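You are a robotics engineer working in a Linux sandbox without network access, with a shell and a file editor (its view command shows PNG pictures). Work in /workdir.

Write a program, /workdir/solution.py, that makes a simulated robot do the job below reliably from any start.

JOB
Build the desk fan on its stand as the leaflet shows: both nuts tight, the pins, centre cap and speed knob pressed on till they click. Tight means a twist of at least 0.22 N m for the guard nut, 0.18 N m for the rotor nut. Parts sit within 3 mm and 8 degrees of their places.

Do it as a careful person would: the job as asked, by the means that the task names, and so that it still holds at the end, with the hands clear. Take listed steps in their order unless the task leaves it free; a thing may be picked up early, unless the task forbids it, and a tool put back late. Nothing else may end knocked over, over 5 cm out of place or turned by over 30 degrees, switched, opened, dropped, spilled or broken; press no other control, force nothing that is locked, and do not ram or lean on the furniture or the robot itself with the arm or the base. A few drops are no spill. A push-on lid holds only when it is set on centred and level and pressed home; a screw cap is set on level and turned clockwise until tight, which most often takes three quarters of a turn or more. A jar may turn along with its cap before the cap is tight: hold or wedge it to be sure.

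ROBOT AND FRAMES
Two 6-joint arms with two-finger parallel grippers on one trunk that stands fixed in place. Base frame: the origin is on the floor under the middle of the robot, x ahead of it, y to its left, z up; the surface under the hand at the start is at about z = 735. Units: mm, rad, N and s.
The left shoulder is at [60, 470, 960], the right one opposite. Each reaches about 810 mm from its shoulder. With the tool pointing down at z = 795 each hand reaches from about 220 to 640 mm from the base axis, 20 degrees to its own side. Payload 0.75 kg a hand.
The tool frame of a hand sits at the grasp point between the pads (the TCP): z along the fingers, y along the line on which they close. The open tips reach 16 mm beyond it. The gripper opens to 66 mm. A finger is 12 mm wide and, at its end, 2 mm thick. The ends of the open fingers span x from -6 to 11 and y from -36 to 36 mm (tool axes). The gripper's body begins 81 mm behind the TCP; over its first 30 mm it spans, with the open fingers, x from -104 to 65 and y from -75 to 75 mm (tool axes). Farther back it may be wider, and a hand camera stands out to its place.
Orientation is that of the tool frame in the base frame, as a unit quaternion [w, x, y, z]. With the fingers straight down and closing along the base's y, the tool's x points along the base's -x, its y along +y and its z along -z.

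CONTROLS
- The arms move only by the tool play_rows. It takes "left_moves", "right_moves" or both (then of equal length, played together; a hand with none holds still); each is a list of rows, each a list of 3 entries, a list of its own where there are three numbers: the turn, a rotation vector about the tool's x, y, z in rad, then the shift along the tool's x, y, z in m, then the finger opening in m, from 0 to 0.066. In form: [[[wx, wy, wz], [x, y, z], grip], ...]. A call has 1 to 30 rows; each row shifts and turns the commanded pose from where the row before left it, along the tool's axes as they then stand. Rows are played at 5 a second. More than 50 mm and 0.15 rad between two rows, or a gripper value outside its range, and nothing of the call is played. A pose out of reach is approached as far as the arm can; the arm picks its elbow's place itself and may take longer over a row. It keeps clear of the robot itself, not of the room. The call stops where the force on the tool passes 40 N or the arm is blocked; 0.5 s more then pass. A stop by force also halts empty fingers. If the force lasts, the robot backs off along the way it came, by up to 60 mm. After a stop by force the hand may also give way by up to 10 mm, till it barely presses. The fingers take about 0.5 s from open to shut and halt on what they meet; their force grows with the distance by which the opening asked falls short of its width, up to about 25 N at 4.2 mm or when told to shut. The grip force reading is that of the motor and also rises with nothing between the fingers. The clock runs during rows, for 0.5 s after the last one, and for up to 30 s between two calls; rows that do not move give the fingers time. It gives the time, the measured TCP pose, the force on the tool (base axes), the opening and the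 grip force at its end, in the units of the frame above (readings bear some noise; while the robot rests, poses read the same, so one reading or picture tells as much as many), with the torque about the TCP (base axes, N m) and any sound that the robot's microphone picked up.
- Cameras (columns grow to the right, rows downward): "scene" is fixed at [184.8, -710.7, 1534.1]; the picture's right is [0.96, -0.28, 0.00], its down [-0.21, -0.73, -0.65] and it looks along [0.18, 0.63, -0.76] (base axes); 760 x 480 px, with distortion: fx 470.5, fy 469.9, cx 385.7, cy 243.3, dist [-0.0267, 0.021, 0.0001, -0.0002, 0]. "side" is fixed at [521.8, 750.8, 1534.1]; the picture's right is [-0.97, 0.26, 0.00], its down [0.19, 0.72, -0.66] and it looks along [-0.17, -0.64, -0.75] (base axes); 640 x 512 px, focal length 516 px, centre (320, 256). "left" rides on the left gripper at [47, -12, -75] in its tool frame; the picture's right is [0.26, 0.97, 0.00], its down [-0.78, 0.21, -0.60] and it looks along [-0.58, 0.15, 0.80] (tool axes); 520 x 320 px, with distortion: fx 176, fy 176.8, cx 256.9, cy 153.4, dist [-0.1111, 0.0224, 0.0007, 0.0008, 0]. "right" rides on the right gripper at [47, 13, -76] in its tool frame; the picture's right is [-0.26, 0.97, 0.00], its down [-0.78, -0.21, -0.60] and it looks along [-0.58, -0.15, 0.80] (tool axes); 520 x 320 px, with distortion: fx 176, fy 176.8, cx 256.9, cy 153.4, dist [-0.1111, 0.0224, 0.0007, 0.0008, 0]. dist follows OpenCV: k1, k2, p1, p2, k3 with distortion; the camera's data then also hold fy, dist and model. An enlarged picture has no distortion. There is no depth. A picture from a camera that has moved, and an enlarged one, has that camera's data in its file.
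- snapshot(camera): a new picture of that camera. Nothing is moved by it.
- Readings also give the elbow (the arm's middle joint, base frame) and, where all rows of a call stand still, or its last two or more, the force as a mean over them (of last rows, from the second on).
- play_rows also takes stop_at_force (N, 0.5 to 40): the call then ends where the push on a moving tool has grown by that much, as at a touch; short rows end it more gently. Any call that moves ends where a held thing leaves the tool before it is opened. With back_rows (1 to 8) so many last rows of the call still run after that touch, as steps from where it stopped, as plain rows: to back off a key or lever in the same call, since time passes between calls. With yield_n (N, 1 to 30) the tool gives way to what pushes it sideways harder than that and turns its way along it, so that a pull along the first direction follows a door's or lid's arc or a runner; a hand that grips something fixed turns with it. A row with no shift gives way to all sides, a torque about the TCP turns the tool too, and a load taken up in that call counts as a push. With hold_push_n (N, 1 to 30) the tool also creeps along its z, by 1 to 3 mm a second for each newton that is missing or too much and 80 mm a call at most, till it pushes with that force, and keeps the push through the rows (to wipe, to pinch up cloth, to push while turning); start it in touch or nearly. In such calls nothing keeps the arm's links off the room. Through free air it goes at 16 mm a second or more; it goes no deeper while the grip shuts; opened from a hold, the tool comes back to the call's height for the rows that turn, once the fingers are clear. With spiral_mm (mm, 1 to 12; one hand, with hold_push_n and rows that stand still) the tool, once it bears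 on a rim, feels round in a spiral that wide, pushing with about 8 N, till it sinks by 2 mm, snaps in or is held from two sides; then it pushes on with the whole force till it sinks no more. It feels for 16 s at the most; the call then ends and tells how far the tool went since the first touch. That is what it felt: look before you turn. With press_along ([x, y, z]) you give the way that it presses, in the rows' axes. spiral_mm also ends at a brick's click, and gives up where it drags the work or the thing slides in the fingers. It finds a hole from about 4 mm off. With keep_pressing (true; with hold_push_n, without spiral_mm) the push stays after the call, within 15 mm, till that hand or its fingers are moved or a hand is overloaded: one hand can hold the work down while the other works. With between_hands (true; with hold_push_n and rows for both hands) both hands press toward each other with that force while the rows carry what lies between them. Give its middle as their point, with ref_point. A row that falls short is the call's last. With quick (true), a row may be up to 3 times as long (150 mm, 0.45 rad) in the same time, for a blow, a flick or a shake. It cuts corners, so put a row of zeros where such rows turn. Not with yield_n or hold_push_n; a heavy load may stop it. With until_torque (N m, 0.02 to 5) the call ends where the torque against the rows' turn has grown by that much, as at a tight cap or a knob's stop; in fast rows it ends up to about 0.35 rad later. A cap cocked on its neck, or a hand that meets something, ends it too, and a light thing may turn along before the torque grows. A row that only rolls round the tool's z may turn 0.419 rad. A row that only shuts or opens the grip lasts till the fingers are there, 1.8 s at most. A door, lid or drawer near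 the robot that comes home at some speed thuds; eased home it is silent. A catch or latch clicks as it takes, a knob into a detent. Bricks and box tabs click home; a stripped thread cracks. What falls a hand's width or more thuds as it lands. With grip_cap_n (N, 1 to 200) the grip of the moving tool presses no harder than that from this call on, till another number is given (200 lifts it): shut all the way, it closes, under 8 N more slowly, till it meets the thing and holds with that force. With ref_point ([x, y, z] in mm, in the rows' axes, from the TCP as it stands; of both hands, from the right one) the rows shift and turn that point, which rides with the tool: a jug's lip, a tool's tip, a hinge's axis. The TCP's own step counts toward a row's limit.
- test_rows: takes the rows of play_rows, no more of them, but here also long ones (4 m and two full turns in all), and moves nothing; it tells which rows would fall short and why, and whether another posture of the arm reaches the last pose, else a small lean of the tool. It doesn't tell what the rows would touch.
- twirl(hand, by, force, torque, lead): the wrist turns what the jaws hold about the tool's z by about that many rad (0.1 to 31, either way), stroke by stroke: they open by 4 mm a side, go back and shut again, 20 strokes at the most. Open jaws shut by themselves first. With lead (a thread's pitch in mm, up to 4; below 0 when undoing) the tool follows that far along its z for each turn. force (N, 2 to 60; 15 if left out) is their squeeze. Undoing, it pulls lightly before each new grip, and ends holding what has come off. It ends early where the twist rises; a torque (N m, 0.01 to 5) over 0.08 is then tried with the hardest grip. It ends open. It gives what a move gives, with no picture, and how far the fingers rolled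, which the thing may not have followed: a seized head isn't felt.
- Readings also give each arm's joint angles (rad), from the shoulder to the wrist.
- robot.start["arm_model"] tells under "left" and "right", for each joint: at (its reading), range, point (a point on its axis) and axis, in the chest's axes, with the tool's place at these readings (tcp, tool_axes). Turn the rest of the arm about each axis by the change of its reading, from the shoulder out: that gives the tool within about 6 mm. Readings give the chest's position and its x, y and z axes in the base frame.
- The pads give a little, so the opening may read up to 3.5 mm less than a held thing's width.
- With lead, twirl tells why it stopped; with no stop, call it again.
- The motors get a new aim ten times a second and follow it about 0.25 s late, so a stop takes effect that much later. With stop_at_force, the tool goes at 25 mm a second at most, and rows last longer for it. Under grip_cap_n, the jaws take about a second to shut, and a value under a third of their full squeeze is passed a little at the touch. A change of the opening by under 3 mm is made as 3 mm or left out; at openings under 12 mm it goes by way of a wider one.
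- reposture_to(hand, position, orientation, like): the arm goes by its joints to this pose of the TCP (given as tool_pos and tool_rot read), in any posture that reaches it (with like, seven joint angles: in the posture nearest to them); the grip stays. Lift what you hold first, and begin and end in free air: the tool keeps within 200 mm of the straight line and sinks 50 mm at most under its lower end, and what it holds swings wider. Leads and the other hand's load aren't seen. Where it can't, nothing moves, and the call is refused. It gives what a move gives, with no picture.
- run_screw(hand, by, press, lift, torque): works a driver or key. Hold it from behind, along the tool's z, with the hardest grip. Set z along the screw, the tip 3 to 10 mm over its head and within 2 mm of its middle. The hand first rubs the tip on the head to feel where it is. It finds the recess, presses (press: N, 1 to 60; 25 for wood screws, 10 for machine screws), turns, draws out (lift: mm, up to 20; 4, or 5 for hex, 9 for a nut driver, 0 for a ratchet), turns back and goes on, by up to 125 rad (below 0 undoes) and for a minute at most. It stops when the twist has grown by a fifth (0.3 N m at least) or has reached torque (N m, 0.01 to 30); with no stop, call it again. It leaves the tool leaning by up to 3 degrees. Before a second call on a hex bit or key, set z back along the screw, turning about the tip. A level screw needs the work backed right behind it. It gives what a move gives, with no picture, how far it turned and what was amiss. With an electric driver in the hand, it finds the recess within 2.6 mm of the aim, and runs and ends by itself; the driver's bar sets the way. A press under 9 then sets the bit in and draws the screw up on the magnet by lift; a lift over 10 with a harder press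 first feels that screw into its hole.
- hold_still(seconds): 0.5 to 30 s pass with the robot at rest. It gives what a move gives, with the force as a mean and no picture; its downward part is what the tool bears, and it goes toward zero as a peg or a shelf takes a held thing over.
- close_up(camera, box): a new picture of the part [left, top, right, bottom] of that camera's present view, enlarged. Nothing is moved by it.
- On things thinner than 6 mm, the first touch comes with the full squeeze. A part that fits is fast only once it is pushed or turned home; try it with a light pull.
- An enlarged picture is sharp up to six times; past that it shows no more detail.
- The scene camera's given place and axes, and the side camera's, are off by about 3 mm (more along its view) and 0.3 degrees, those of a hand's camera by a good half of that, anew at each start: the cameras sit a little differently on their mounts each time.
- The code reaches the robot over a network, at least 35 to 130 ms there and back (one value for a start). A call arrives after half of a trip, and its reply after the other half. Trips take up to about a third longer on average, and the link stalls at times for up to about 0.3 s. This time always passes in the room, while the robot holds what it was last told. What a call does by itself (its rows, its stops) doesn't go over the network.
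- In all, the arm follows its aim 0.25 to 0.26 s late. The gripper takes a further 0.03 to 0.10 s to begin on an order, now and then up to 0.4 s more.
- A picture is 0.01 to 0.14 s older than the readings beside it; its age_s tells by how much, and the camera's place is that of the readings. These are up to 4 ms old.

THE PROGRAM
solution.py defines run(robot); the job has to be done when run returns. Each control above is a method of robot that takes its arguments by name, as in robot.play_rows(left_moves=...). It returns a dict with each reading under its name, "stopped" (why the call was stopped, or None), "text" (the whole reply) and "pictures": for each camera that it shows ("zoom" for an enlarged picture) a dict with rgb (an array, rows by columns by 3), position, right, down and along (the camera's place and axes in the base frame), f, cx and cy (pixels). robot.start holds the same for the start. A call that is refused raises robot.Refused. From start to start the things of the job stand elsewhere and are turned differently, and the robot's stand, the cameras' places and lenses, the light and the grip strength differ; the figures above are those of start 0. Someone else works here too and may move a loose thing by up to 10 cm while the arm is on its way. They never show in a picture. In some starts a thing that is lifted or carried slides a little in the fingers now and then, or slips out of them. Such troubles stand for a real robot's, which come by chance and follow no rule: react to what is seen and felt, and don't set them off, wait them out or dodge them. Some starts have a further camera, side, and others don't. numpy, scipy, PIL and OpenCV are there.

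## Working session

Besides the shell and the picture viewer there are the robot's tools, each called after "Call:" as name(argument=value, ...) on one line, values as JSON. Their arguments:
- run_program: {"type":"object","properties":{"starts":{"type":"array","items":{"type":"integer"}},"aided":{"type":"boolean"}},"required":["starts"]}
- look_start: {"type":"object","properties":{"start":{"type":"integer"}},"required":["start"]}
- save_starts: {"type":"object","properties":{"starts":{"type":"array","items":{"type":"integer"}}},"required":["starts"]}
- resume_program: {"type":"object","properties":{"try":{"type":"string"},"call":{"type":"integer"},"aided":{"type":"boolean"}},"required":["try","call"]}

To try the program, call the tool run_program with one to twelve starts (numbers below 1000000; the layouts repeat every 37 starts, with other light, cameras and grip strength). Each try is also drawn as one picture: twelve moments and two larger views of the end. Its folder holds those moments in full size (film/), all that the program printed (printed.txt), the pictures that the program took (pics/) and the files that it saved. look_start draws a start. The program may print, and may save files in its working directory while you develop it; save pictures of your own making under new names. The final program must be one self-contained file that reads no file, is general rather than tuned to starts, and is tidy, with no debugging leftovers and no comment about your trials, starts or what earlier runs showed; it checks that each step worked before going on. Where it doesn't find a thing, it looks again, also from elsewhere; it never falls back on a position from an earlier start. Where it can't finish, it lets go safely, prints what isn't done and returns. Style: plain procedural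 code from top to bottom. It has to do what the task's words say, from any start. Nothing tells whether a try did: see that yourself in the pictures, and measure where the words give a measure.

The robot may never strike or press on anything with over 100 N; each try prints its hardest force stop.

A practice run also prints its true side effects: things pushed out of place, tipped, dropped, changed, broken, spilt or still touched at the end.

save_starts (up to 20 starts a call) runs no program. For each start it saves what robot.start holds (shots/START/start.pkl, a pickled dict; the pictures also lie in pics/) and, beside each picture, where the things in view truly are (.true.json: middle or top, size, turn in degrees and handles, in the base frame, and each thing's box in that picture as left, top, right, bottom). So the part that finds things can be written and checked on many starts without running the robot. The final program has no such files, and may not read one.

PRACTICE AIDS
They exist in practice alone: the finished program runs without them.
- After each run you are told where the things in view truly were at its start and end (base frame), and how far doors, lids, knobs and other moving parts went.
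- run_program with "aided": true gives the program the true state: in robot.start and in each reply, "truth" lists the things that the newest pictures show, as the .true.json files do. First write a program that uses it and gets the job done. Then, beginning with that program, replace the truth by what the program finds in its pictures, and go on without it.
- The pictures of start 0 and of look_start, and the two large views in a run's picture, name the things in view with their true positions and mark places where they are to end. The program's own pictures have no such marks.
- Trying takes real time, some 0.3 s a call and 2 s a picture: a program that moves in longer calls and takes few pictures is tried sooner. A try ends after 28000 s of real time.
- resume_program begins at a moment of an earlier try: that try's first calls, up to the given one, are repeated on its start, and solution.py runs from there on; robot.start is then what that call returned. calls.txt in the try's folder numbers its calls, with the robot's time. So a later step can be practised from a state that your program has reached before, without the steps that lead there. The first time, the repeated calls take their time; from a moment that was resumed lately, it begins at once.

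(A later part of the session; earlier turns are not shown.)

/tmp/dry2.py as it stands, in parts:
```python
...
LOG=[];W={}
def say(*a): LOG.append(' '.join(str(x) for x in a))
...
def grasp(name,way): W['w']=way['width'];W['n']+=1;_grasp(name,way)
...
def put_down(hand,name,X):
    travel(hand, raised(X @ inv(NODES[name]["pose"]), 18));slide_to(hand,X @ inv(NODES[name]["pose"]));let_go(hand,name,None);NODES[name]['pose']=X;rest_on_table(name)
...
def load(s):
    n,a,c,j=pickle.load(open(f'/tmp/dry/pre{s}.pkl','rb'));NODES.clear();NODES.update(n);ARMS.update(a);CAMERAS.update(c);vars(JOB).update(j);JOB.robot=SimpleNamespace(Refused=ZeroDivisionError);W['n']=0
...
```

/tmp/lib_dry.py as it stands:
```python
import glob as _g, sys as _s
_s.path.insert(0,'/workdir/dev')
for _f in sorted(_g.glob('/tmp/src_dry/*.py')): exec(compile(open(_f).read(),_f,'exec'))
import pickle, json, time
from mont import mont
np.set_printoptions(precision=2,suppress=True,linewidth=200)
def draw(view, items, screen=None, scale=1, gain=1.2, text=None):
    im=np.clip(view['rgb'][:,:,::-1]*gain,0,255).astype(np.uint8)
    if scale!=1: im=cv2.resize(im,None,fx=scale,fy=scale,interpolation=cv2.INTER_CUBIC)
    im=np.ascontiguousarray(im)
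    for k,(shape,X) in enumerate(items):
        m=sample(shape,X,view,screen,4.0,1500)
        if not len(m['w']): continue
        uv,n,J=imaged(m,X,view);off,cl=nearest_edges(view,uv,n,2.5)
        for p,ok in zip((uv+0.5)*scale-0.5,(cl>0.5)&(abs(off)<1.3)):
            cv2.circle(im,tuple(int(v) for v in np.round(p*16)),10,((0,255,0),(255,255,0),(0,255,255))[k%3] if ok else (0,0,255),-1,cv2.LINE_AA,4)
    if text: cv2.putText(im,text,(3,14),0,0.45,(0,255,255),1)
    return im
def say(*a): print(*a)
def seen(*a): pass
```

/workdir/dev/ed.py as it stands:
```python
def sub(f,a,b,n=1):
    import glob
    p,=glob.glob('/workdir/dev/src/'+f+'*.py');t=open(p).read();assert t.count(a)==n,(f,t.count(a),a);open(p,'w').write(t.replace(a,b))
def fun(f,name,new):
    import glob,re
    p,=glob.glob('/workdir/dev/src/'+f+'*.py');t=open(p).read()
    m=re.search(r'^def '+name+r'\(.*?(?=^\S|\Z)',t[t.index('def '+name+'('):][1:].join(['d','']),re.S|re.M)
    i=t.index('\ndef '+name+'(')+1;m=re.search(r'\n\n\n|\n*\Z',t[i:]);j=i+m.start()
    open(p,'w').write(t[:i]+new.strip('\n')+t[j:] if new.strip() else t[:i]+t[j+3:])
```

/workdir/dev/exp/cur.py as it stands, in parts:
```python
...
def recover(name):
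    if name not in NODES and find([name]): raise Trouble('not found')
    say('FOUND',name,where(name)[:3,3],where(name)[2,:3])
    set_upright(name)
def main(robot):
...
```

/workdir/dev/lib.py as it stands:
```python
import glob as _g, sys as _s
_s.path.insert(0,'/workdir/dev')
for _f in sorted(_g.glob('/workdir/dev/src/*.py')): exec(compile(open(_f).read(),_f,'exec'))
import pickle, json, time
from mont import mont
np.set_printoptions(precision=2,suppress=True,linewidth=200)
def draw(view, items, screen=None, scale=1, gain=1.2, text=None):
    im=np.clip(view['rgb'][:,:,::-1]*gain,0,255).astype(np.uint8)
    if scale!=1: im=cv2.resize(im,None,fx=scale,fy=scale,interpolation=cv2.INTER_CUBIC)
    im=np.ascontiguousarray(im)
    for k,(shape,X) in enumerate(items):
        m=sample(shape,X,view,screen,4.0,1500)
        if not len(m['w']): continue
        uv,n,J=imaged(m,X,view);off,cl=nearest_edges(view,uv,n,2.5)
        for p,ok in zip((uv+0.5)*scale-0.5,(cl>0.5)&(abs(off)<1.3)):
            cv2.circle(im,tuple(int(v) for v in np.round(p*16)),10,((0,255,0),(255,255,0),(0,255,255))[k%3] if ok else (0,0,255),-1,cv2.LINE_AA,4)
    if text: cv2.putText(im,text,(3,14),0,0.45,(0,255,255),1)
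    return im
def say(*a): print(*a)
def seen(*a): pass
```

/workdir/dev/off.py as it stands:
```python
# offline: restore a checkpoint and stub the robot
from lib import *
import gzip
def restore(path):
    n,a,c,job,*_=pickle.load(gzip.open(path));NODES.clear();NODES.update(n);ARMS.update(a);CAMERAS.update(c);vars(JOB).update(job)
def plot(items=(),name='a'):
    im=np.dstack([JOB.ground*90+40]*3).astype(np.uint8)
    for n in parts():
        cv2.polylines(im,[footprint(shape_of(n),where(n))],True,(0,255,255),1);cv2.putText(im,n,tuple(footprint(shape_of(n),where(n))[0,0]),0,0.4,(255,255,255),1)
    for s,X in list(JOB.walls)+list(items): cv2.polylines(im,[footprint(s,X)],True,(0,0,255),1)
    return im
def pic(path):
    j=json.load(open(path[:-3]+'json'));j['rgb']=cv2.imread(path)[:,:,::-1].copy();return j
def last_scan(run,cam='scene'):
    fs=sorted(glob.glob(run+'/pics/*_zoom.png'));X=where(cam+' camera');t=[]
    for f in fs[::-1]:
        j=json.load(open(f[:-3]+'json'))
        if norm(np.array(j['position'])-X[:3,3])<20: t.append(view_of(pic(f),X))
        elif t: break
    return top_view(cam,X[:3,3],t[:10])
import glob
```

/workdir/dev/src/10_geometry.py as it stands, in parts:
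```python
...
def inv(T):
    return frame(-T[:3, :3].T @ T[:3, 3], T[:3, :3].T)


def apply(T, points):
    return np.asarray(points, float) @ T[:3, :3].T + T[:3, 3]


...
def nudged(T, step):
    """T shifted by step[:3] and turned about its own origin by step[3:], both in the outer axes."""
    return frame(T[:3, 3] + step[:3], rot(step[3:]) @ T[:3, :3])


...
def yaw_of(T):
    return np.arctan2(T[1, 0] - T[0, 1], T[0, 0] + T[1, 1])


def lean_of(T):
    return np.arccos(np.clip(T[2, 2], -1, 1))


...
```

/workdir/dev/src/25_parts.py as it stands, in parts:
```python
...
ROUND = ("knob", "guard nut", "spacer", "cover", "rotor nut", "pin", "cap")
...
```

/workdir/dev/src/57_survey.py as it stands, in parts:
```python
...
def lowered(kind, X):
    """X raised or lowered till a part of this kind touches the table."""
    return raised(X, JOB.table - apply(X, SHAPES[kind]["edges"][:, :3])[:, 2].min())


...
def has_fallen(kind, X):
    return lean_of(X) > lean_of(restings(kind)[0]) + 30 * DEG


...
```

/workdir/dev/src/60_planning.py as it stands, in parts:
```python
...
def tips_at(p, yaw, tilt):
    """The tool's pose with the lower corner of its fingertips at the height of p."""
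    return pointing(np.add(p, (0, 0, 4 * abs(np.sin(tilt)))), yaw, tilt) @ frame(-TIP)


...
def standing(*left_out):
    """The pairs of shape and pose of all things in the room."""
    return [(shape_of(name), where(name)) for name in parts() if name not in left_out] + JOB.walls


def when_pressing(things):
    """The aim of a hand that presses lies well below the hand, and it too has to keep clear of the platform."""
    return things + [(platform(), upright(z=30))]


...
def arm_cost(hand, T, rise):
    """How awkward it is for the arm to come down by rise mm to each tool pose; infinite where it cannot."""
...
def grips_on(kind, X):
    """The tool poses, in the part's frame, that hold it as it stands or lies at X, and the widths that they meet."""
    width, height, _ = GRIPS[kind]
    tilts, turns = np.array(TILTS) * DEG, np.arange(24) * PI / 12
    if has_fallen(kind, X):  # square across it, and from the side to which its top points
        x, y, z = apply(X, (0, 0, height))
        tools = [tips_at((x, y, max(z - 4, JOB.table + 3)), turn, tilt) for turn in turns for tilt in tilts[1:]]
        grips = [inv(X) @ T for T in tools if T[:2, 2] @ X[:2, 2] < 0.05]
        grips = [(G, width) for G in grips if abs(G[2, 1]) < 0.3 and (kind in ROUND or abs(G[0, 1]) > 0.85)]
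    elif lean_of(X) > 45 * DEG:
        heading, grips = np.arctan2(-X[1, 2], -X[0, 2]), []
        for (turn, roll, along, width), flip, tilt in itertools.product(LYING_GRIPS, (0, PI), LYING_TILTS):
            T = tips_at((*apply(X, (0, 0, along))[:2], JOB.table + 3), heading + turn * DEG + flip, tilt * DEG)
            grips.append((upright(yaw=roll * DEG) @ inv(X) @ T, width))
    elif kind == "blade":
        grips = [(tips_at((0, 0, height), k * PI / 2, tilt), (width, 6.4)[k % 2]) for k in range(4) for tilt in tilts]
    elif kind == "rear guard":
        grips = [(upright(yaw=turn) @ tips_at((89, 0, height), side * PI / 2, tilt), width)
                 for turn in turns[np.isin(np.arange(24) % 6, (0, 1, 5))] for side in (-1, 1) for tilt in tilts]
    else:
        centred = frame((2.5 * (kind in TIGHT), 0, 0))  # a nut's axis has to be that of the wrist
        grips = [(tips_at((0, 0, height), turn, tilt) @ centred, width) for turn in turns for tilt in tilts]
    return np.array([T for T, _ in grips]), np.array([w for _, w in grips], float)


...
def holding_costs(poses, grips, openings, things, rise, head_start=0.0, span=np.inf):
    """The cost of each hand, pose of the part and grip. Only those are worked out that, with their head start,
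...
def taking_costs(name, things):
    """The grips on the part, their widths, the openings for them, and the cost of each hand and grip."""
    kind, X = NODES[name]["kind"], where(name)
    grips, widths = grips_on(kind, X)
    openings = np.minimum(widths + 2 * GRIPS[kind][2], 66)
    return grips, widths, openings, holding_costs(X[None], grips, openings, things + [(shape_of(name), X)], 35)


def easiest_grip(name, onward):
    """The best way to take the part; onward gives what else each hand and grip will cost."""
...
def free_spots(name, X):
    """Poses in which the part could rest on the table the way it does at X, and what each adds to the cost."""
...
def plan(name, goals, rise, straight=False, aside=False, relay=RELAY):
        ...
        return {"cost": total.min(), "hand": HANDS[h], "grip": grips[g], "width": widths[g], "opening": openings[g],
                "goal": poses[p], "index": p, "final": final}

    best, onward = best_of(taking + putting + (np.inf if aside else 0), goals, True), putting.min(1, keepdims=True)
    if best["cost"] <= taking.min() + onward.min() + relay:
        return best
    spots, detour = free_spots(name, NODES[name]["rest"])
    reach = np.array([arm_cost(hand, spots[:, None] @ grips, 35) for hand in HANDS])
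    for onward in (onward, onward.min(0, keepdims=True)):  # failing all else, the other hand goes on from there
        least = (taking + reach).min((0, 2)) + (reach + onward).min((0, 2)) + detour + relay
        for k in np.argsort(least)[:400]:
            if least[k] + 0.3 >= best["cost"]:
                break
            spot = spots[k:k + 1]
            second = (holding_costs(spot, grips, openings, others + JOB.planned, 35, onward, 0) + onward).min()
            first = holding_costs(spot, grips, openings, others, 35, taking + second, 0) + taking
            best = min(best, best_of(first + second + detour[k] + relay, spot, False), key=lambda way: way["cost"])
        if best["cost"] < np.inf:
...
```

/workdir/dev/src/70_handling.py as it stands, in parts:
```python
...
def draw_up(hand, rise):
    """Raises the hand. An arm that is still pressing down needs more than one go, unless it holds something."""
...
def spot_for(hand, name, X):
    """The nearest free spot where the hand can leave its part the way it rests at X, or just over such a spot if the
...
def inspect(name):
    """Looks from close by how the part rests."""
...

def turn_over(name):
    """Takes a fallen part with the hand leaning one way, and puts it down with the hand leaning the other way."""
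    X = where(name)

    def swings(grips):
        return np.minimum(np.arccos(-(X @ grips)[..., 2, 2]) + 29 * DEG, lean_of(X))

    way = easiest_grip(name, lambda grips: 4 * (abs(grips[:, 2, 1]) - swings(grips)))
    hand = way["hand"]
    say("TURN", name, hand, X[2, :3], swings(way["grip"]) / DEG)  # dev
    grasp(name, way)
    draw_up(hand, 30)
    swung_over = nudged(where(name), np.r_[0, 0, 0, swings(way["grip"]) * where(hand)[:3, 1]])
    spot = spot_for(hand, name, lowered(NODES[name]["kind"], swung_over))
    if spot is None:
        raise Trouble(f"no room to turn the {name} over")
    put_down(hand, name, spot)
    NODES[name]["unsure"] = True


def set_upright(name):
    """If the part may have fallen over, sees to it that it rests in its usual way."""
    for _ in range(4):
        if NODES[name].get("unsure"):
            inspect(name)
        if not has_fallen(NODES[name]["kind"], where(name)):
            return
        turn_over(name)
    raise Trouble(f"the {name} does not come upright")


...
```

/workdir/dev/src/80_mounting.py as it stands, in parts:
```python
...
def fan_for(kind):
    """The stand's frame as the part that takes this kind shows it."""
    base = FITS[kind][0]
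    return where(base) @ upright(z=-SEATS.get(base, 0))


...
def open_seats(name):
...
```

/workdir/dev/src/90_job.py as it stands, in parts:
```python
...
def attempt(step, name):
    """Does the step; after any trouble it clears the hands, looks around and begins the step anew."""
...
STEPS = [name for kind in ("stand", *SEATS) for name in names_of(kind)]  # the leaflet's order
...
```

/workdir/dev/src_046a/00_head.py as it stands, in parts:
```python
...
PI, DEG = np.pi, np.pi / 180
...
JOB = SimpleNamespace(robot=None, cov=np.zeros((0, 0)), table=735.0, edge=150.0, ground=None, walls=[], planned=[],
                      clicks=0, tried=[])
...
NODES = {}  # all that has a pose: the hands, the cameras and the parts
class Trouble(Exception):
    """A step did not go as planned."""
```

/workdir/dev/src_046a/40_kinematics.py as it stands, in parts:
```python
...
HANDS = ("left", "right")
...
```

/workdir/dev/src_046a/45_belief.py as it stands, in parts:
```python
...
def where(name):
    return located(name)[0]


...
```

View /workdir/view/a.png

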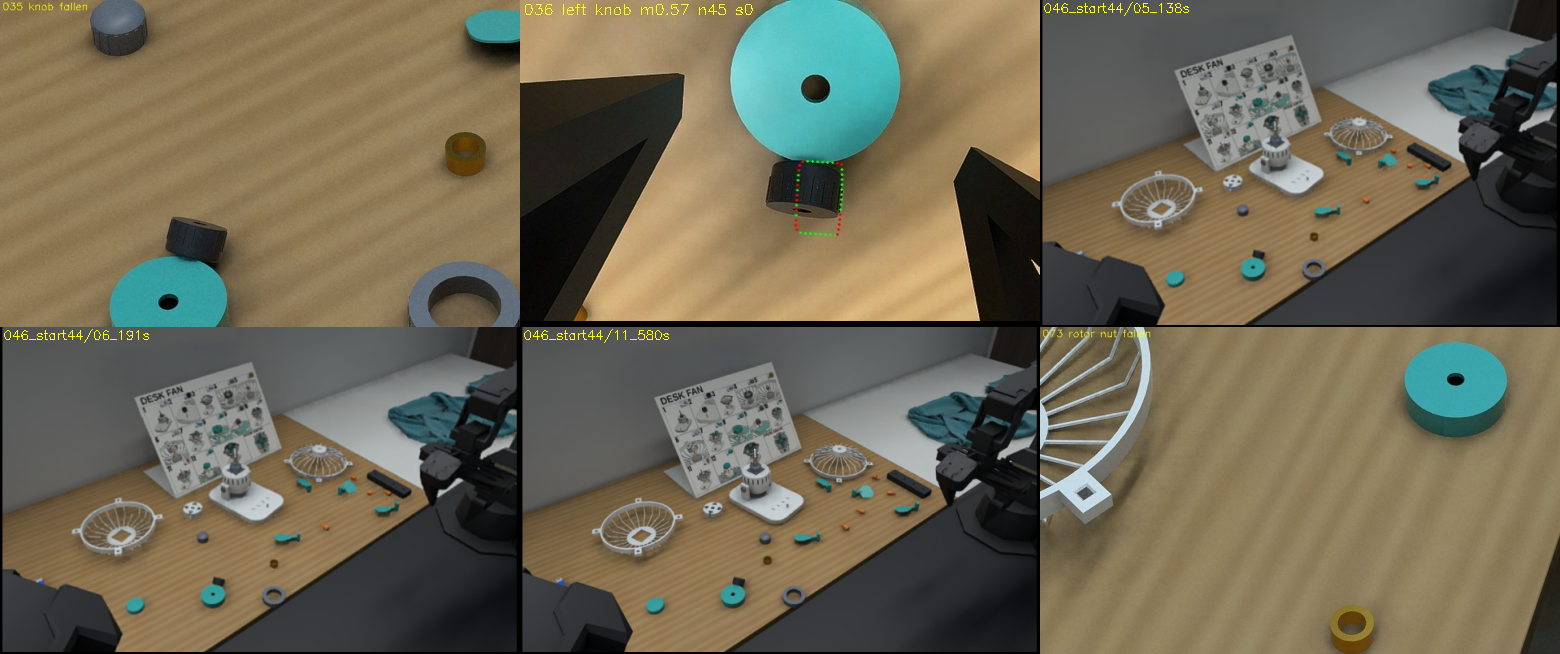

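```bash
cd /workdir; cat dev/dry2.py; grep -v "  see\|  seed" /tmp/dry/110.txt | cut -c1-200 | tail -50
```

```text
# kinematic dry run on synthetic layouts: python dry2.py "range(0,40)"
import sys,os,glob as _g;sys.path.insert(0,'/workdir/dev')
exec(open('/workdir/dev/lib.py').read());exec(open('/workdir/dev/off.py').read().replace('from lib import *',''))
import warnings,time,traceback,copy;warnings.simplefilter('ignore')
LOG=[];W={}
def say(*a): LOG.append(' '.join(str(x) for x in a))
def checkpoint(*a): pass
def state(*a): pass
def rel(*a): return ''
def lead(hand,path,opening=None,rest=0):
    a=ARMS[hand];a['q']=path[-1];a['aim']=path[-1];a['opening']=a['opening'] if opening is None else opening
    if opening: a['width']=opening
    return {'stopped':None,'text':''}
follow=lead
def bear(*a,**k): pass
def set_fingers(hand,opening,wait=2,**o): ARMS[hand]['opening']=opening;ARMS[hand]['width']=opening or W['w']-1;return {'stopped':None}
_grasp=grasp
def grasp(name,way): W['w']=way['width'];W['n']+=1;_grasp(name,way)
def look(*a,**k): return {'match':1}
def look_at_fan(*a,**k): pass
def take_stock(): pass
def loosen(*a): pass
def pin_down(*a): pass
def enter(hand,name,seat,gate): line_up(hand,name,seat,gate);push_to(hand,tool_for(name,seat,max(gate-5.5,seat[2,3]-2)),2)
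def press(hand,point,forces,sink,over=None):
    if forces[-1]>20: JOB.clicks+=1
def feel_round(hand): pass
def check_seat(*a): pass
def screw_on(name):
    hand=hold_on_thread(name);T=where(hand);push_to(hand,raised(T,SEATS[name]-height_of(name)));release(hand,name)
def release(hand,name):
    kind=NODES[name]['kind'];base=FITS[kind][0];X=fan_for(kind)@nearest_seat(name)
    let_go(hand,name,base);NODES[name]['pose']=inv(where(base))@X
def put_down(hand,name,X):
    travel(hand, raised(X @ inv(NODES[name]["pose"]), 18));slide_to(hand,X @ inv(NODES[name]["pose"]));let_go(hand,name,None);NODES[name]['pose']=X;rest_on_table(name)
def layouts():
    if os.path.exists('/tmp/layouts.pkl'): return pickle.load(open('/tmp/layouts.pkl','rb'))
    out={}
    for d in sorted(_g.glob('/workdir/runs/03[13]_start*')+_g.glob('/workdir/runs/04[35]_start*')):
        s=int(d.split('start')[1]);p=d+'/ck_survey.pkl.gz'
        if os.path.exists(p) and s!=44:
            restore(p);y0=CORNER[1]+np.argmax(JOB.ground.mean(0)>0.15)
            if len(parts())==19: out[s]=(p,np.array([JOB.edge,y0,0]),{n:where(n) for n in parts()})
    pickle.dump(out,open('/tmp/layouts.pkl','wb'));return out
L=layouts()
def prepare(seed):
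    rng=np.random.default_rng(seed);keys=list(L);s=keys[seed%len(keys)];p,ref,P=L[s]
    restore(p);JOB.robot=SimpleNamespace(Refused=ZeroDivisionError);JOB.tried=[];JOB.cov*=1e-6;JOB.clicks=0;JOB.planned=[]
    if seed<len(keys): return s
    for _ in range(50):
        free=JOB.ground.copy();cv2.fillConvexPoly(free,footprint(SHAPES['rack'],P['rack']),0);ok=True
        for n in ['stand','rear guard','front guard']+[n for n in STEPS if n not in('stand','rear guard','front guard')]:
            for _ in range(300):
                _,r2,P2=L[keys[rng.integers(len(keys))]];X=moved(P2[n],ref-r2+np.r_[rng.normal(0,18,2),0])
                X=nudged(X,np.r_[0,0,0,0,0,rng.normal(0,0.25) if n=='stand' else rng.uniform(0,7)])
                m=np.zeros_like(free);fp=footprint(shape_of(n),X);cv2.fillConvexPoly(m,fp,1);cv2.polylines(m,[fp],True,1,12)
                reach=min(norm((X[:3,3]-SHOULDER[h])[:2]) for h in HANDS)
                if m.any() and not (m&(1-free)).any() and X[0,3]<690 and reach<(690 if n=='stand' else 650): break
            else: ok=False;break
            free&=1-m;NODES[n]['pose']=NODES[n]['rest']=X
        if ok: return s
    raise RuntimeError('no layout')
def load(s):
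    n,a,c,j=pickle.load(open(f'/tmp/dry/pre{s}.pkl','rb'));NODES.clear();NODES.update(n);ARMS.update(a);CAMERAS.update(c);vars(JOB).update(j);JOB.robot=SimpleNamespace(Refused=ZeroDivisionError);W['n']=0
def dry(seed):
    os.makedirs('/tmp/dry',exist_ok=True)
    s=prepare(seed);LOG.clear();W['n']=0;t=time.process_time();res='ok';first=plot();troubles=[]
    for name in STEPS:
        say('=====',name);JOB.clicks=0
        pickle.dump((NODES,ARMS,{k:dict(v,rgb=None) for k,v in CAMERAS.items()},{k:v for k,v in vars(JOB).items() if k!='robot'}),open(f'/tmp/dry/pre{seed}.pkl','wb'))
        n0=len(LOG)
        try: attempt(carry_out,name)
        except Trouble as e: res='FAIL %s: %s'%(name,e);break
        troubles+=[name+': '+l[8:70] for l in LOG[n0:] if l.startswith('TROUBLE')]
    site=[l for l in LOG if l.startswith('SITE')][0]
    hard=[' '.join(l.split()[1:3])[:8].replace(' l','').replace(' r','')+'='+l.split('cost ')[1].split()[0][:3] for l in LOG if l.startswith('PLAN') and 'False' not in l and float(l.split('cost ')[1].split()[0])>5]
    print(seed,'s%d e%d'%(s,JOB.edge),site.split('->')[1].split('cost')[0],'aside',sum(l.startswith('ASIDE') for l in LOG),'grips',W['n'],'%.0fs'%(time.process_time()-t),res,hard,troubles,flush=True)
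    open(f'/tmp/dry/{seed}.txt','w').write('\n'.join(LOG))
    cv2.imwrite(f'/tmp/dry/{seed}.png',np.vstack([first[:600],plot(JOB.planned)[:600]])[:,100:1250])
if __name__=='__main__':
    for s in eval(sys.argv[1]):
        try: dry(s)
        except Exception: print(s,traceback.format_exc()[-600:],flush=True)
PLAN blade 3 right cost 5.06 False [ 604. -333.  735.] tilt [0. 0.]
grip blade 3 10.0 [ 0.  0. -0.]
PLAN blade 3 right cost 6.56 False [ 604. -333.  735.] tilt [0. 0.]
grip blade 3 10.0 [ 0.  0. -0.]
TROUBLE no way to bring the blade 3 to its place
PLAN blade 3 right cost 2.31 False [ 629. -333.  735.] tilt [15. 15.]
grip blade 3 10.0 [-0.  0. -0.]
PLAN blade 3 right cost 3.81 False [ 654. -333.  735.] tilt [15. 15.]
grip blade 3 10.0 [ 0. -0. -0.]
PLAN blade 3 right cost 5.33 False [ 654. -333.  735.] tilt [15. 15.]
grip blade 3 10.0 [-0. -0. -0.]
PLAN blade 3 right cost 6.83 False [ 654. -333.  735.] tilt [15. 15.]
grip blade 3 10.0 [-0. -0. -0.]
TROUBLE no way to bring the blade 3 to its place
PLAN blade 3 right cost 3.40 False [ 654. -323.  735.] tilt [28. 28.]
grip blade 3 10.0 [-0.  0.  0.]
PLAN blade 3 right cost 3.87 False [ 653. -323.  735.] tilt [15. 15.]
grip blade 3 10.0 [ 0.  0. -0.]
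PLAN blade 3 right cost 5.37 False [ 653. -323.  735.] tilt [15. 15.]
grip blade 3 10.0 [-0.  0. -0.]
PLAN blade 3 right cost 6.87 False [ 653. -323.  735.] tilt [15. 15.]
grip blade 3 10.0 [-0.  0. -0.]
TROUBLE no way to bring the blade 3 to its place
PLAN blade 3 right cost 3.28 False [ 621. -320.  735.] tilt [28. 28.]
grip blade 3 10.0 [-0. -0. -0.]
PLAN blade 3 right cost 4.02 False [ 622. -319.  735.] tilt [15. 15.]
grip blade 3 10.0 [0. 0. 0.]
PLAN blade 3 right cost 5.52 False [ 622. -320.  735.] tilt [15. 15.]
grip blade 3 10.0 [0. 0. 0.]
PLAN blade 3 right cost 7.02 False [ 622. -319.  735.] tilt [15. 15.]
grip blade 3 10.0 [0. 0. 0.]
TROUBLE no way to bring the blade 3 to its place
PLAN blade 3 right cost 2.62 False [ 569. -311.  735.] tilt [15. 15.]
grip blade 3 5.4 [ 0.  0. -0.]
PLAN blade 3 right cost 3.90 False [ 595. -362.  735.] tilt [0. 0.]
grip blade 3 10.0 [ 0. -0. -0.]
PLAN blade 3 right cost 5.42 False [ 607. -368.  735.] tilt [0. 0.]
grip blade 3 10.0 [-0.  0.  0.]
PLAN blade 3 right cost 6.89 False [ 595. -361.  735.] tilt [0. 0.]
grip blade 3 10.0 [ 0.  0. -0.]
TROUBLE no way to bring the blade 3 to its place
PLAN blade 3 right cost 2.27 False [ 595. -361.  735.] tilt [0. 0.]
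grip blade 3 5.4 [-0. -0. -0.]
PLAN blade 3 right cost 3.77 False [ 595. -361.  735.] tilt [0. 0.]
grip blade 3 5.4 [-0. -0. -0.]
PLAN blade 3 right cost 5.27 False [ 595. -361.  735.] tilt [0. 0.]
grip blade 3 5.4 [-0. -0. -0.]
PLAN blade 3 right cost 6.77 False [ 595. -361.  735.] tilt [0. 0.]
grip blade 3 5.4 [-0. -0. -0.]
TROUBLE no way to bring the blade 3 to its place
```

View /tmp/dry/110.png

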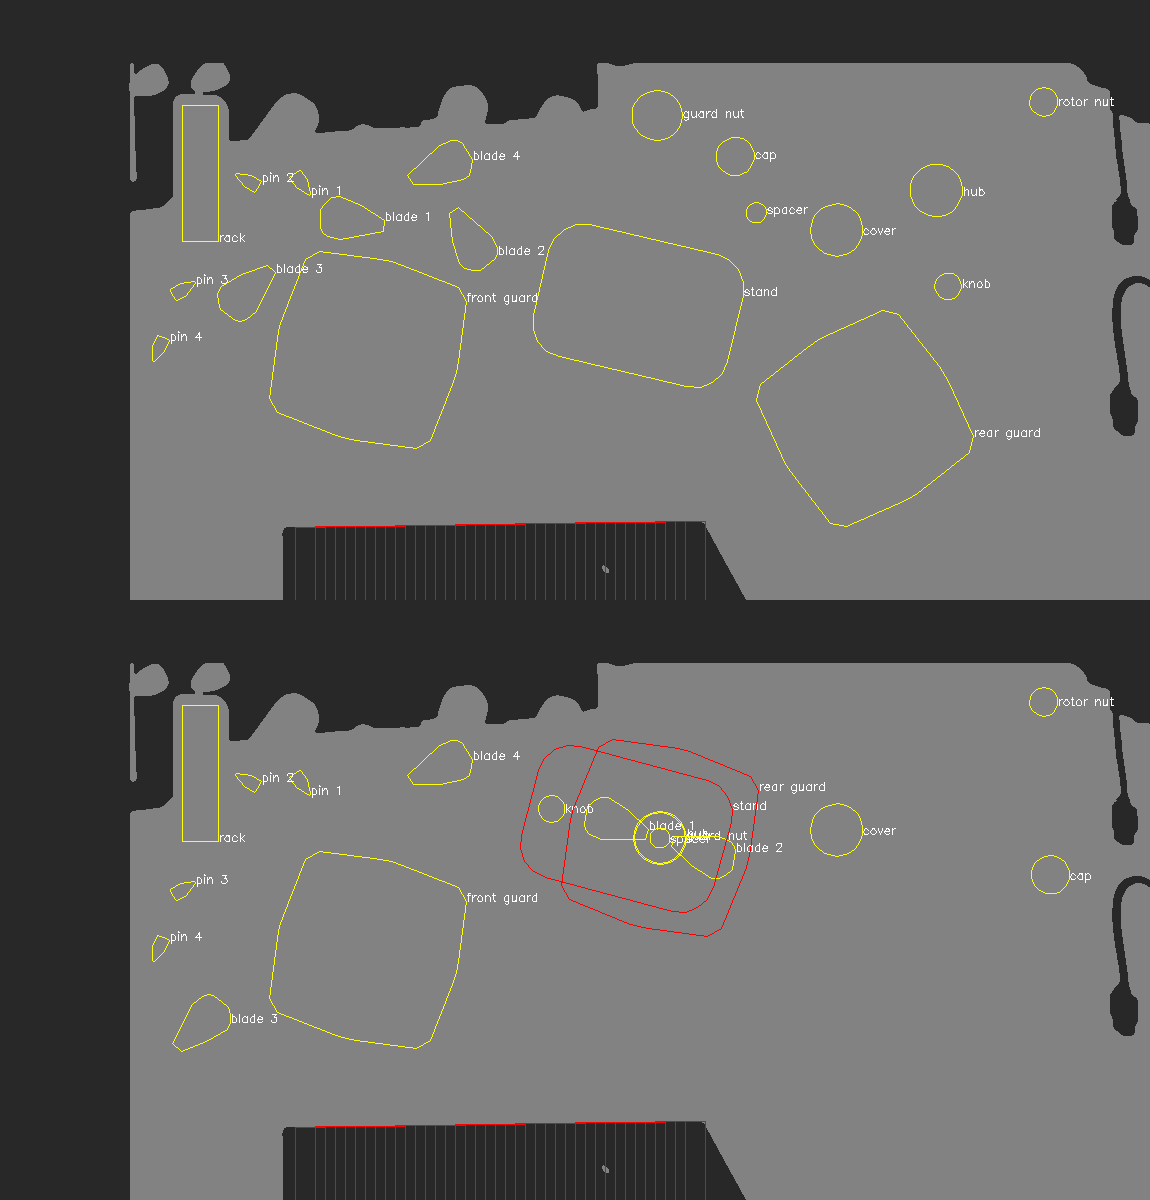

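```bash
cd /workdir/dev; export OMP_NUM_THREADS=1; grep -n "blade 3" /tmp/dry/110.txt | head -8; cat > /tmp/t1.py <<'EOF'
import sys;sys.argv=['x'];__name__='x'
exec(open('/workdir/dev/dry2.py').read())
load(110)
name='blade 3';kind='blade'
print(where(name)[:3,3],yaw_of(where(name))/DEG)
seats=open_seats(name);goals=fan_for(kind)@seats;rise=138.9-125+22
others=standing(name)
grips,widths,openings,taking=taking_costs(name,others)
putting=holding_costs(goals,grips,widths+8,when_pressing(others),rise,0,60)
np.set_printoptions(precision=1,linewidth=200,suppress=True)
print('taking',taking);print('putting',putting)
onward=putting.min(1,keepdims=True)
spots,detour=free_spots(name,NODES[name]['rest'])
reach=np.array([arm_cost(hand,spots[:,None]@grips,35) for hand in HANDS])
least=(taking+reach).min((0,2))+(reach+onward).min((0,2))+detour+1.5
o=np.argsort(least);print(np.isfinite(least).sum(),len(least))
n=0
for i,k in enumerate(o[:1500]):
    if not np.isfinite(least[k]): break
    spot=spots[k:k+1]
    second=(holding_costs(spot,grips,openings,others+JOB.planned,35,onward,0)+onward).min()
    first=(holding_costs(spot,grips,openings,others,35,taking,0)+taking).min()
    if i<10 or np.isfinite(first+second) and n<10: n+=np.isfinite(first+second);print(i,spot[0,:2,3],round(yaw_of(spot[0])/DEG),round(least[k],1),first,second)
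EOF
python /tmp/t1.py
```

```text
48:===== blade 3
49:PLAN blade 3 right cost 2.35 False [ 604. -334.  735.] tilt [0. 0.]
50:grip blade 3 5.4 [-0. -0. -0.]
51:PLAN blade 3 right cost 3.56 False [ 604. -333.  735.] tilt [0. 0.]
52:grip blade 3 10.0 [ 0.  0. -0.]
53:PLAN blade 3 right cost 5.06 False [ 604. -333.  735.] tilt [0. 0.]
54:grip blade 3 10.0 [ 0.  0. -0.]
55:PLAN blade 3 right cost 6.56 False [ 604. -333.  735.] tilt [0. 0.]
[ 421.17 -270.41  735.  ] -41.32324597390049
taking [[[inf inf inf inf inf inf inf inf inf inf inf inf inf inf inf inf inf inf inf inf]]

 [[0.1 0.3 0.7 1.1 1.6 0.  0.9 2.1 3.  5.  0.2 0.4 0.7 1.1 1.6 2.7 3.5 5.2 inf inf]]]
putting [[[1.8 3.7 inf inf inf inf inf inf inf inf 3.  2.  inf inf inf inf inf inf inf inf]
  [2.7 5.3 inf inf inf inf inf inf inf inf 1.8 0.2 0.7 1.1 1.7 inf inf inf inf inf]]

 [[inf inf inf inf inf inf inf inf inf inf inf inf inf inf inf inf inf inf inf inf]
  [inf inf inf inf inf inf inf inf inf inf inf inf inf inf inf inf inf inf inf inf]]]
60 4020
0 [480.7 -43.8] 109 4.4 2.029378229442654 inf
1 [252.9 190.7] 49 5.6 inf inf
2 [465.5 -42.8] 79 5.9 1.2636958920317536 inf
3 [265.5 182.2] 79 6.1 inf inf
4 [502.8 -24.5] 169 6.3 4.735374930146575 inf
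5 [505.7 -43.8] 109 6.4 2.40425995345066 inf
6 [265.5 207.2] 79 6.7 inf 5.346086700940895
7 [515.5  32.2] 79 6.7 3.2353480525504974 inf
8 [490.5 -17.8] 79 6.8 1.5957612959759833 inf
9 [494.3 -37.1] 139 7.1 6.3378823276352705 inf
```

```bash
cd /workdir/dev; export OMP_NUM_THREADS=1; cat > /tmp/e1.py <<'EOF'
import sys;sys.path.insert(0,'/workdir/dev')
from ed import *
sub('60','''    for onward in (onward, onward.min(0, keepdims=True)):  # failing all else, the other hand goes on from there
''','''    for onward in (onward, onward.min(2, keepdims=True), onward.min(0, keepdims=True)):  # or any grip, or either hand
''')
# fallen parts
sub('60','''    if has_fallen(kind, X):  # square across it, and from the side to which its top points
        x, y, z = apply(X, (0, 0, height))
        tools = [tips_at((x, y, max(z - 4, JOB.table + 3)), turn, tilt) for turn in turns for tilt in tilts[1:]]
        grips = [inv(X) @ T for T in tools if T[:2, 2] @ X[:2, 2] < 0.05]
        grips = [(G, width) for G in grips if abs(G[2, 1]) < 0.3 and (kind in ROUND or abs(G[0, 1]) > 0.85)]
''','''    if has_fallen(kind, X):  # square across it
        x, y, z = apply(X, (0, 0, height))
        grips = [inv(X) @ tips_at((x, y, max(z - 4, JOB.table + 3)), turn, tilt) for turn in turns for tilt in tilts]
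        grips = [(G, width) for G in grips if abs(G[2, 1]) < 0.3 and (kind in ROUND or abs(G[0, 1]) > 0.85)]
''')
fun('70','turn_over','''def swings(X, T, beyond):
    """For each tool pose on the fallen part at X, the turn about the fingers' line that sets the part upright, as far
    as the hand then leans by no more than beyond."""
    line, along = T[..., :3, 1], T[..., :3, 2]
    axis = line * np.sign(np.cross(line, X[:3, 2] - 0.2 * along)[..., 2:] + 1e-9)
    return axis * np.clip(beyond - np.arcsin(np.cross(axis, along)[..., 2:]), 0, lean_of(X))


def turn_over(name, beyond):
    """Takes a fallen part with the hand leaning one way, and puts it down with the hand leaning the other way."""
    X = where(name)
    way = easiest_grip(name, lambda grips: 4 * (abs(grips[:, 2, 1]) - norm(swings(X, X @ grips, beyond), axis=1)))
    hand, swing = way["hand"], swings(X, X @ way["grip"], beyond)
    say("TURN", name, hand, X[2, :3], norm(swing) / DEG)  # dev
    grasp(name, way)
    draw_up(hand, 30)
    for share in (1, 0.8, 0.6):
        spot = spot_for(hand, name, lowered(NODES[name]["kind"], nudged(where(name), np.r_[0, 0, 0, share * swing])))
        if spot is not None:
            put_down(hand, name, spot)
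            NODES[name]["unsure"] = True
            return
    raise Trouble(f"no room to turn the {name} over")
''')
fun('70','set_upright','''def set_upright(name):
    """If the part may have fallen over, sees to it that it rests in its usual way."""
    for beyond in (30, 38, 38, 45, 45):
        if NODES[name].get("unsure"):
            inspect(name)
        if not has_fallen(NODES[name]["kind"], where(name)):
            return
        turn_over(name, beyond * DEG)
    raise Trouble(f"the {name} does not come upright")
''')
EOF
python /tmp/e1.py; cat > /tmp/t1.py <<'EOF'
import sys;sys.argv=['x'];__name__='x'
exec(open('/workdir/dev/dry2.py').read())
load(110)
for name in STEPS[STEPS.index('blade 3'):]:
    say('=====',name);JOB.clicks=0
    try: attempt(carry_out,name)
    except Trouble as e: print('FAIL',e);break
print('\n'.join(l for l in LOG if l[:4] in('PLAN','====','TROU')))
EOF
python /tmp/t1.py | head -40; tail -n 8 /tmp/dryA.out /tmp/dryB.out; cat src/45_belief.py | sed -n 1,114p
```

```text
===== blade 3
PLAN blade 3 right cost 12.03 False [572.  29. 735.] tilt [38. 38.]
PLAN blade 3 left cost 7.98 False [604. 216. 735.] tilt [28. 28.]
PLAN blade 3 left cost 0.48 True [372. 124. 867.] tilt [15. 15.]
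===== blade 4
PLAN blade 4 right cost 4.36 False [302. -48. 735.] tilt [0. 0.]
PLAN blade 4 left cost 2.07 True [404. 116. 867.] tilt [0. 0.]
===== cover
PLAN cover left cost 0.18 True [388. 120. 881.] tilt [0. 0.]
===== rotor nut
PLAN rotor nut left cost 4.17 False [575. 384. 735.] tilt [15. 15.]
PLAN rotor nut left cost 0.00 True [388. 120. 896.] tilt [0. 0.]
===== front guard
PLAN front guard right cost 2.02 True [388. 120. 876.] tilt [38. 38.]
===== pin 1
PLAN pin 1 right cost 4.59 False [ 349. -215.  741.] tilt [0. 0.]
PLAN pin 1 right cost 2.96 True [438.  33. 891.] tilt [36. 54.]
PLAN approach right cost 0.49 27.999999999999993
===== pin 2
PLAN pin 2 right cost 2.76 True [301.  70. 891.] tilt [36. 54.]
PLAN approach right cost 0.18 15.000000000000018
===== pin 3
PLAN pin 3 right cost 4.82 False [ 349. -115.  741.] tilt [0. 0.]
PLAN pin 3 left cost 2.76 True [338. 207. 891.] tilt [36. 54.]
PLAN approach left cost 0.01 0.0
===== pin 4
PLAN pin 4 right cost 4.83 False [ 375. -115.  741.] tilt [0. 0.]
PLAN pin 4 left cost 2.86 True [475. 170. 891.] tilt [45. 45.]
PLAN approach left cost 0.01 0.0
===== cap
PLAN cap left cost 0.00 True [388. 120. 937.] tilt [0. 0.]
==> /tmp/dryA.out <==
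139 s165 e200  [355.  40.] 180  aside 2 grips 23 96s ok ['pin 3=5.8', 'pin 4=5.0'] []
141 s4 e245  [340. 120.] 60  aside 3 grips 24 70s ok [] []
143 s6 e247  [362.  40.] 0  aside 4 grips 24 81s ok ['blade 4=6.5', 'pin 3=6.2', 'pin 4=5.2'] []
145 s46 e293  [388. 120.] 165  aside 3 grips 26 76s ok [] []
147 s91 e213  [408. 100.] -15  aside 5 grips 27 75s ok [] []
149 s13 e245  [360. -20.] -165  aside 8 grips 28 62s ok ['blade 4=5.0'] []
151 s16 e195  [290. -20.] 180  aside 5 grips 23 103s ok [] []
153 s49 e200  [295.   0.] 15  aside 5 grips 25 105s ok [] []

==> /tmp/dryB.out <==
138 s154 e244  [399. 120.] -105  aside 4 grips 27 73s ok [] []
140 s202 e198  [373. 120.] 75  aside 4 grips 26 107s ok [] []
142 s5 e249  [344. -60.] 180  aside 4 grips 26 78s ok [] []
144 s17 e218  [333. 200.] 165  aside 4 grips 27 74s ok [] []
146 s86 e201  [296.   0.] 15  aside 4 grips 24 117s ok [] []
148 s11 e199  [354. 100.] -15  aside 4 grips 26 84s ok [] []
150 s15 e293  [388. 120.] 165  aside 4 grips 25 60s ok [] []
152 s47 e248  [383. -60.] 180  aside 5 grips 26 79s ok [] []
# ---------------------------------------------------------------- where everything is: one Kalman filter
# Each node has a pose in its parent's frame (None is the room). A hand hangs on its arm's six unknown joint
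# offsets, a hand camera and a held part on the hand, and a mounted part on the stand.

SLACK = spread(0.8, 0.2)  # what the joint offsets leave unexplained
SLACK_FADES = 0.7  # rad of joint travel


def add_node(name, parent, pose, cov, **more):
    NODES[name] = {"parent": parent, "pose": pose, "slot": slice(len(JOB.cov), len(JOB.cov) + 6), **more}
    JOB.cov = block_diag(JOB.cov, cov)


def put_node(name, parent, pose, cov):
    """Forgets what was known of the node and begins anew."""
    node = NODES[name]
    node.update(parent=parent, pose=pose)
    JOB.cov[node["slot"]], JOB.cov[:, node["slot"]] = 0, 0
    JOB.cov[node["slot"], node["slot"]] = cov


def located(name):
    """A node's pose in the room, and how the filter's state nudges it."""
    if name is None:
        return np.eye(4), np.zeros((6, len(JOB.cov)))
    node = NODES[name]
    outer, A = located(node["parent"])
    if "hand" in node:
        q = ARMS[node["hand"]]["q"] + node["pose"]
        A[:, node["slot"]] = jacobian(node["hand"], q)
        return tool_at(node["hand"], q), A
    X = outer @ node["pose"]
    A = lever(X[:3, 3] - outer[:3, 3]) @ A
    A[:, node["slot"]] += block_diag(outer[:3, :3], outer[:3, :3])
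    return X, A


def where(name):
    return located(name)[0]


def relative(name, other):
    """A node's pose in the room, and how the state nudges it against the other node."""
    (X, A), (Y, B) = located(name), located(other)
    return X, A - lever(X[:3, 3] - Y[:3, 3]) @ B


def learn(A, info, pull):
    """Takes in a measurement of the nudge A @ state, given as its information and information times value."""
    gain = JOB.cov @ A.T @ np.linalg.inv(np.eye(6) + info @ A @ JOB.cov @ A.T)
    step = gain @ pull
    JOB.cov = JOB.cov - gain @ info @ A @ JOB.cov
    JOB.cov = (JOB.cov + JOB.cov.T) / 2
    for node in NODES.values():
        part = step[node["slot"]]
        node["pose"] = node["pose"] + part if "hand" in node else nudged(node["pose"], part)


def pin_down(name, other, pose, cov):
    """Takes in that a node stands at pose in the other's frame, within cov in that frame's axes."""
    (X, A), Y = relative(name, other), where(other)
    info = np.linalg.inv(turned(cov, Y[:3, :3]))
    learn(A, info, info @ gap(X, Y @ pose))


def hang(name, parent):
    """From now on the node rides with this parent."""
    (X, A), Y, slot = relative(name, parent), where(parent), NODES[name]["slot"]
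    F = np.eye(len(JOB.cov))
    F[slot] = block_diag(Y[:3, :3].T, Y[:3, :3].T) @ A
    JOB.cov = F @ JOB.cov @ F.T
    NODES[name].update(parent=parent, pose=inv(Y) @ X)


def loosen(name, cov):
    """The node may have moved by cov, in its parent's axes."""
    JOB.cov[NODES[name]["slot"], NODES[name]["slot"]] += cov


def take_readings(reply):
    JOB.clicks += any(line.startswith("heard") and "snap" in line for line in reply["text"].split("\n"))
    for hand, arm in ARMS.items():
        q, rough = joints_for(hand, read_pose(reply, hand)), read_joints(reply, hand)
        q = q if abs(q - rough).max() < 0.05 else rough
        keep, node = np.exp(-norm((q - arm["q"]) * [1, 1, 1, 1, 1, 0.5]) / SLACK_FADES), NODES[hand]
        node["pose"] = nudged(np.eye(4), keep * gap(np.eye(4), node["pose"]))
        JOB.cov[node["slot"]] *= keep
        JOB.cov[:, node["slot"]] *= keep
        loosen(hand, (1 - keep ** 2) * SLACK)
        twist = read_pose(reply, hand)[:3, 2] @ reply[hand + "_torque"]
        arm.update(q=q, width=reply[hand + "_grip_width"], twist=twist)
        arm["force"] = np.array(reply[hand + "_force"])  # dev


def begin(robot):
    JOB.robot = robot
    for hand in HANDS:
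        T = read_pose(robot.start, hand)
        q = joints_for(hand, T)
        ARMS[hand] = {"q": q, "aim": q + SAG, "side": np.zeros(6), "opening": 66.0}
        at_tips = jacobian(hand, joints_for(hand, pointing((400, 150 * SIDE[hand], JOB.table + 100))))[:3] / 6
        offsets = np.linalg.inv(np.diag((np.array([2, 2, 2.5, 3, 3, 3]) * DEG) ** -2) + at_tips.T @ at_tips)
        add_node(hand + " arm", None, np.zeros(6), offsets, hand=hand)
        add_node(hand, hand + " arm", np.eye(4), SLACK)
    for name, picture in robot.start["pictures"].items():
        CAMERAS[name] = view_of(picture)
        if name in HANDS:
            mount = inv(read_pose(robot.start, name)) @ CAMERAS[name]["pose"]
            add_node(name + " camera", name, mount, spread(1.8, 0.2))
        else:
            add_node(name + " camera", None, CAMERAS[name]["pose"], spread(4, 0.3))
    take_readings(robot.start)
```

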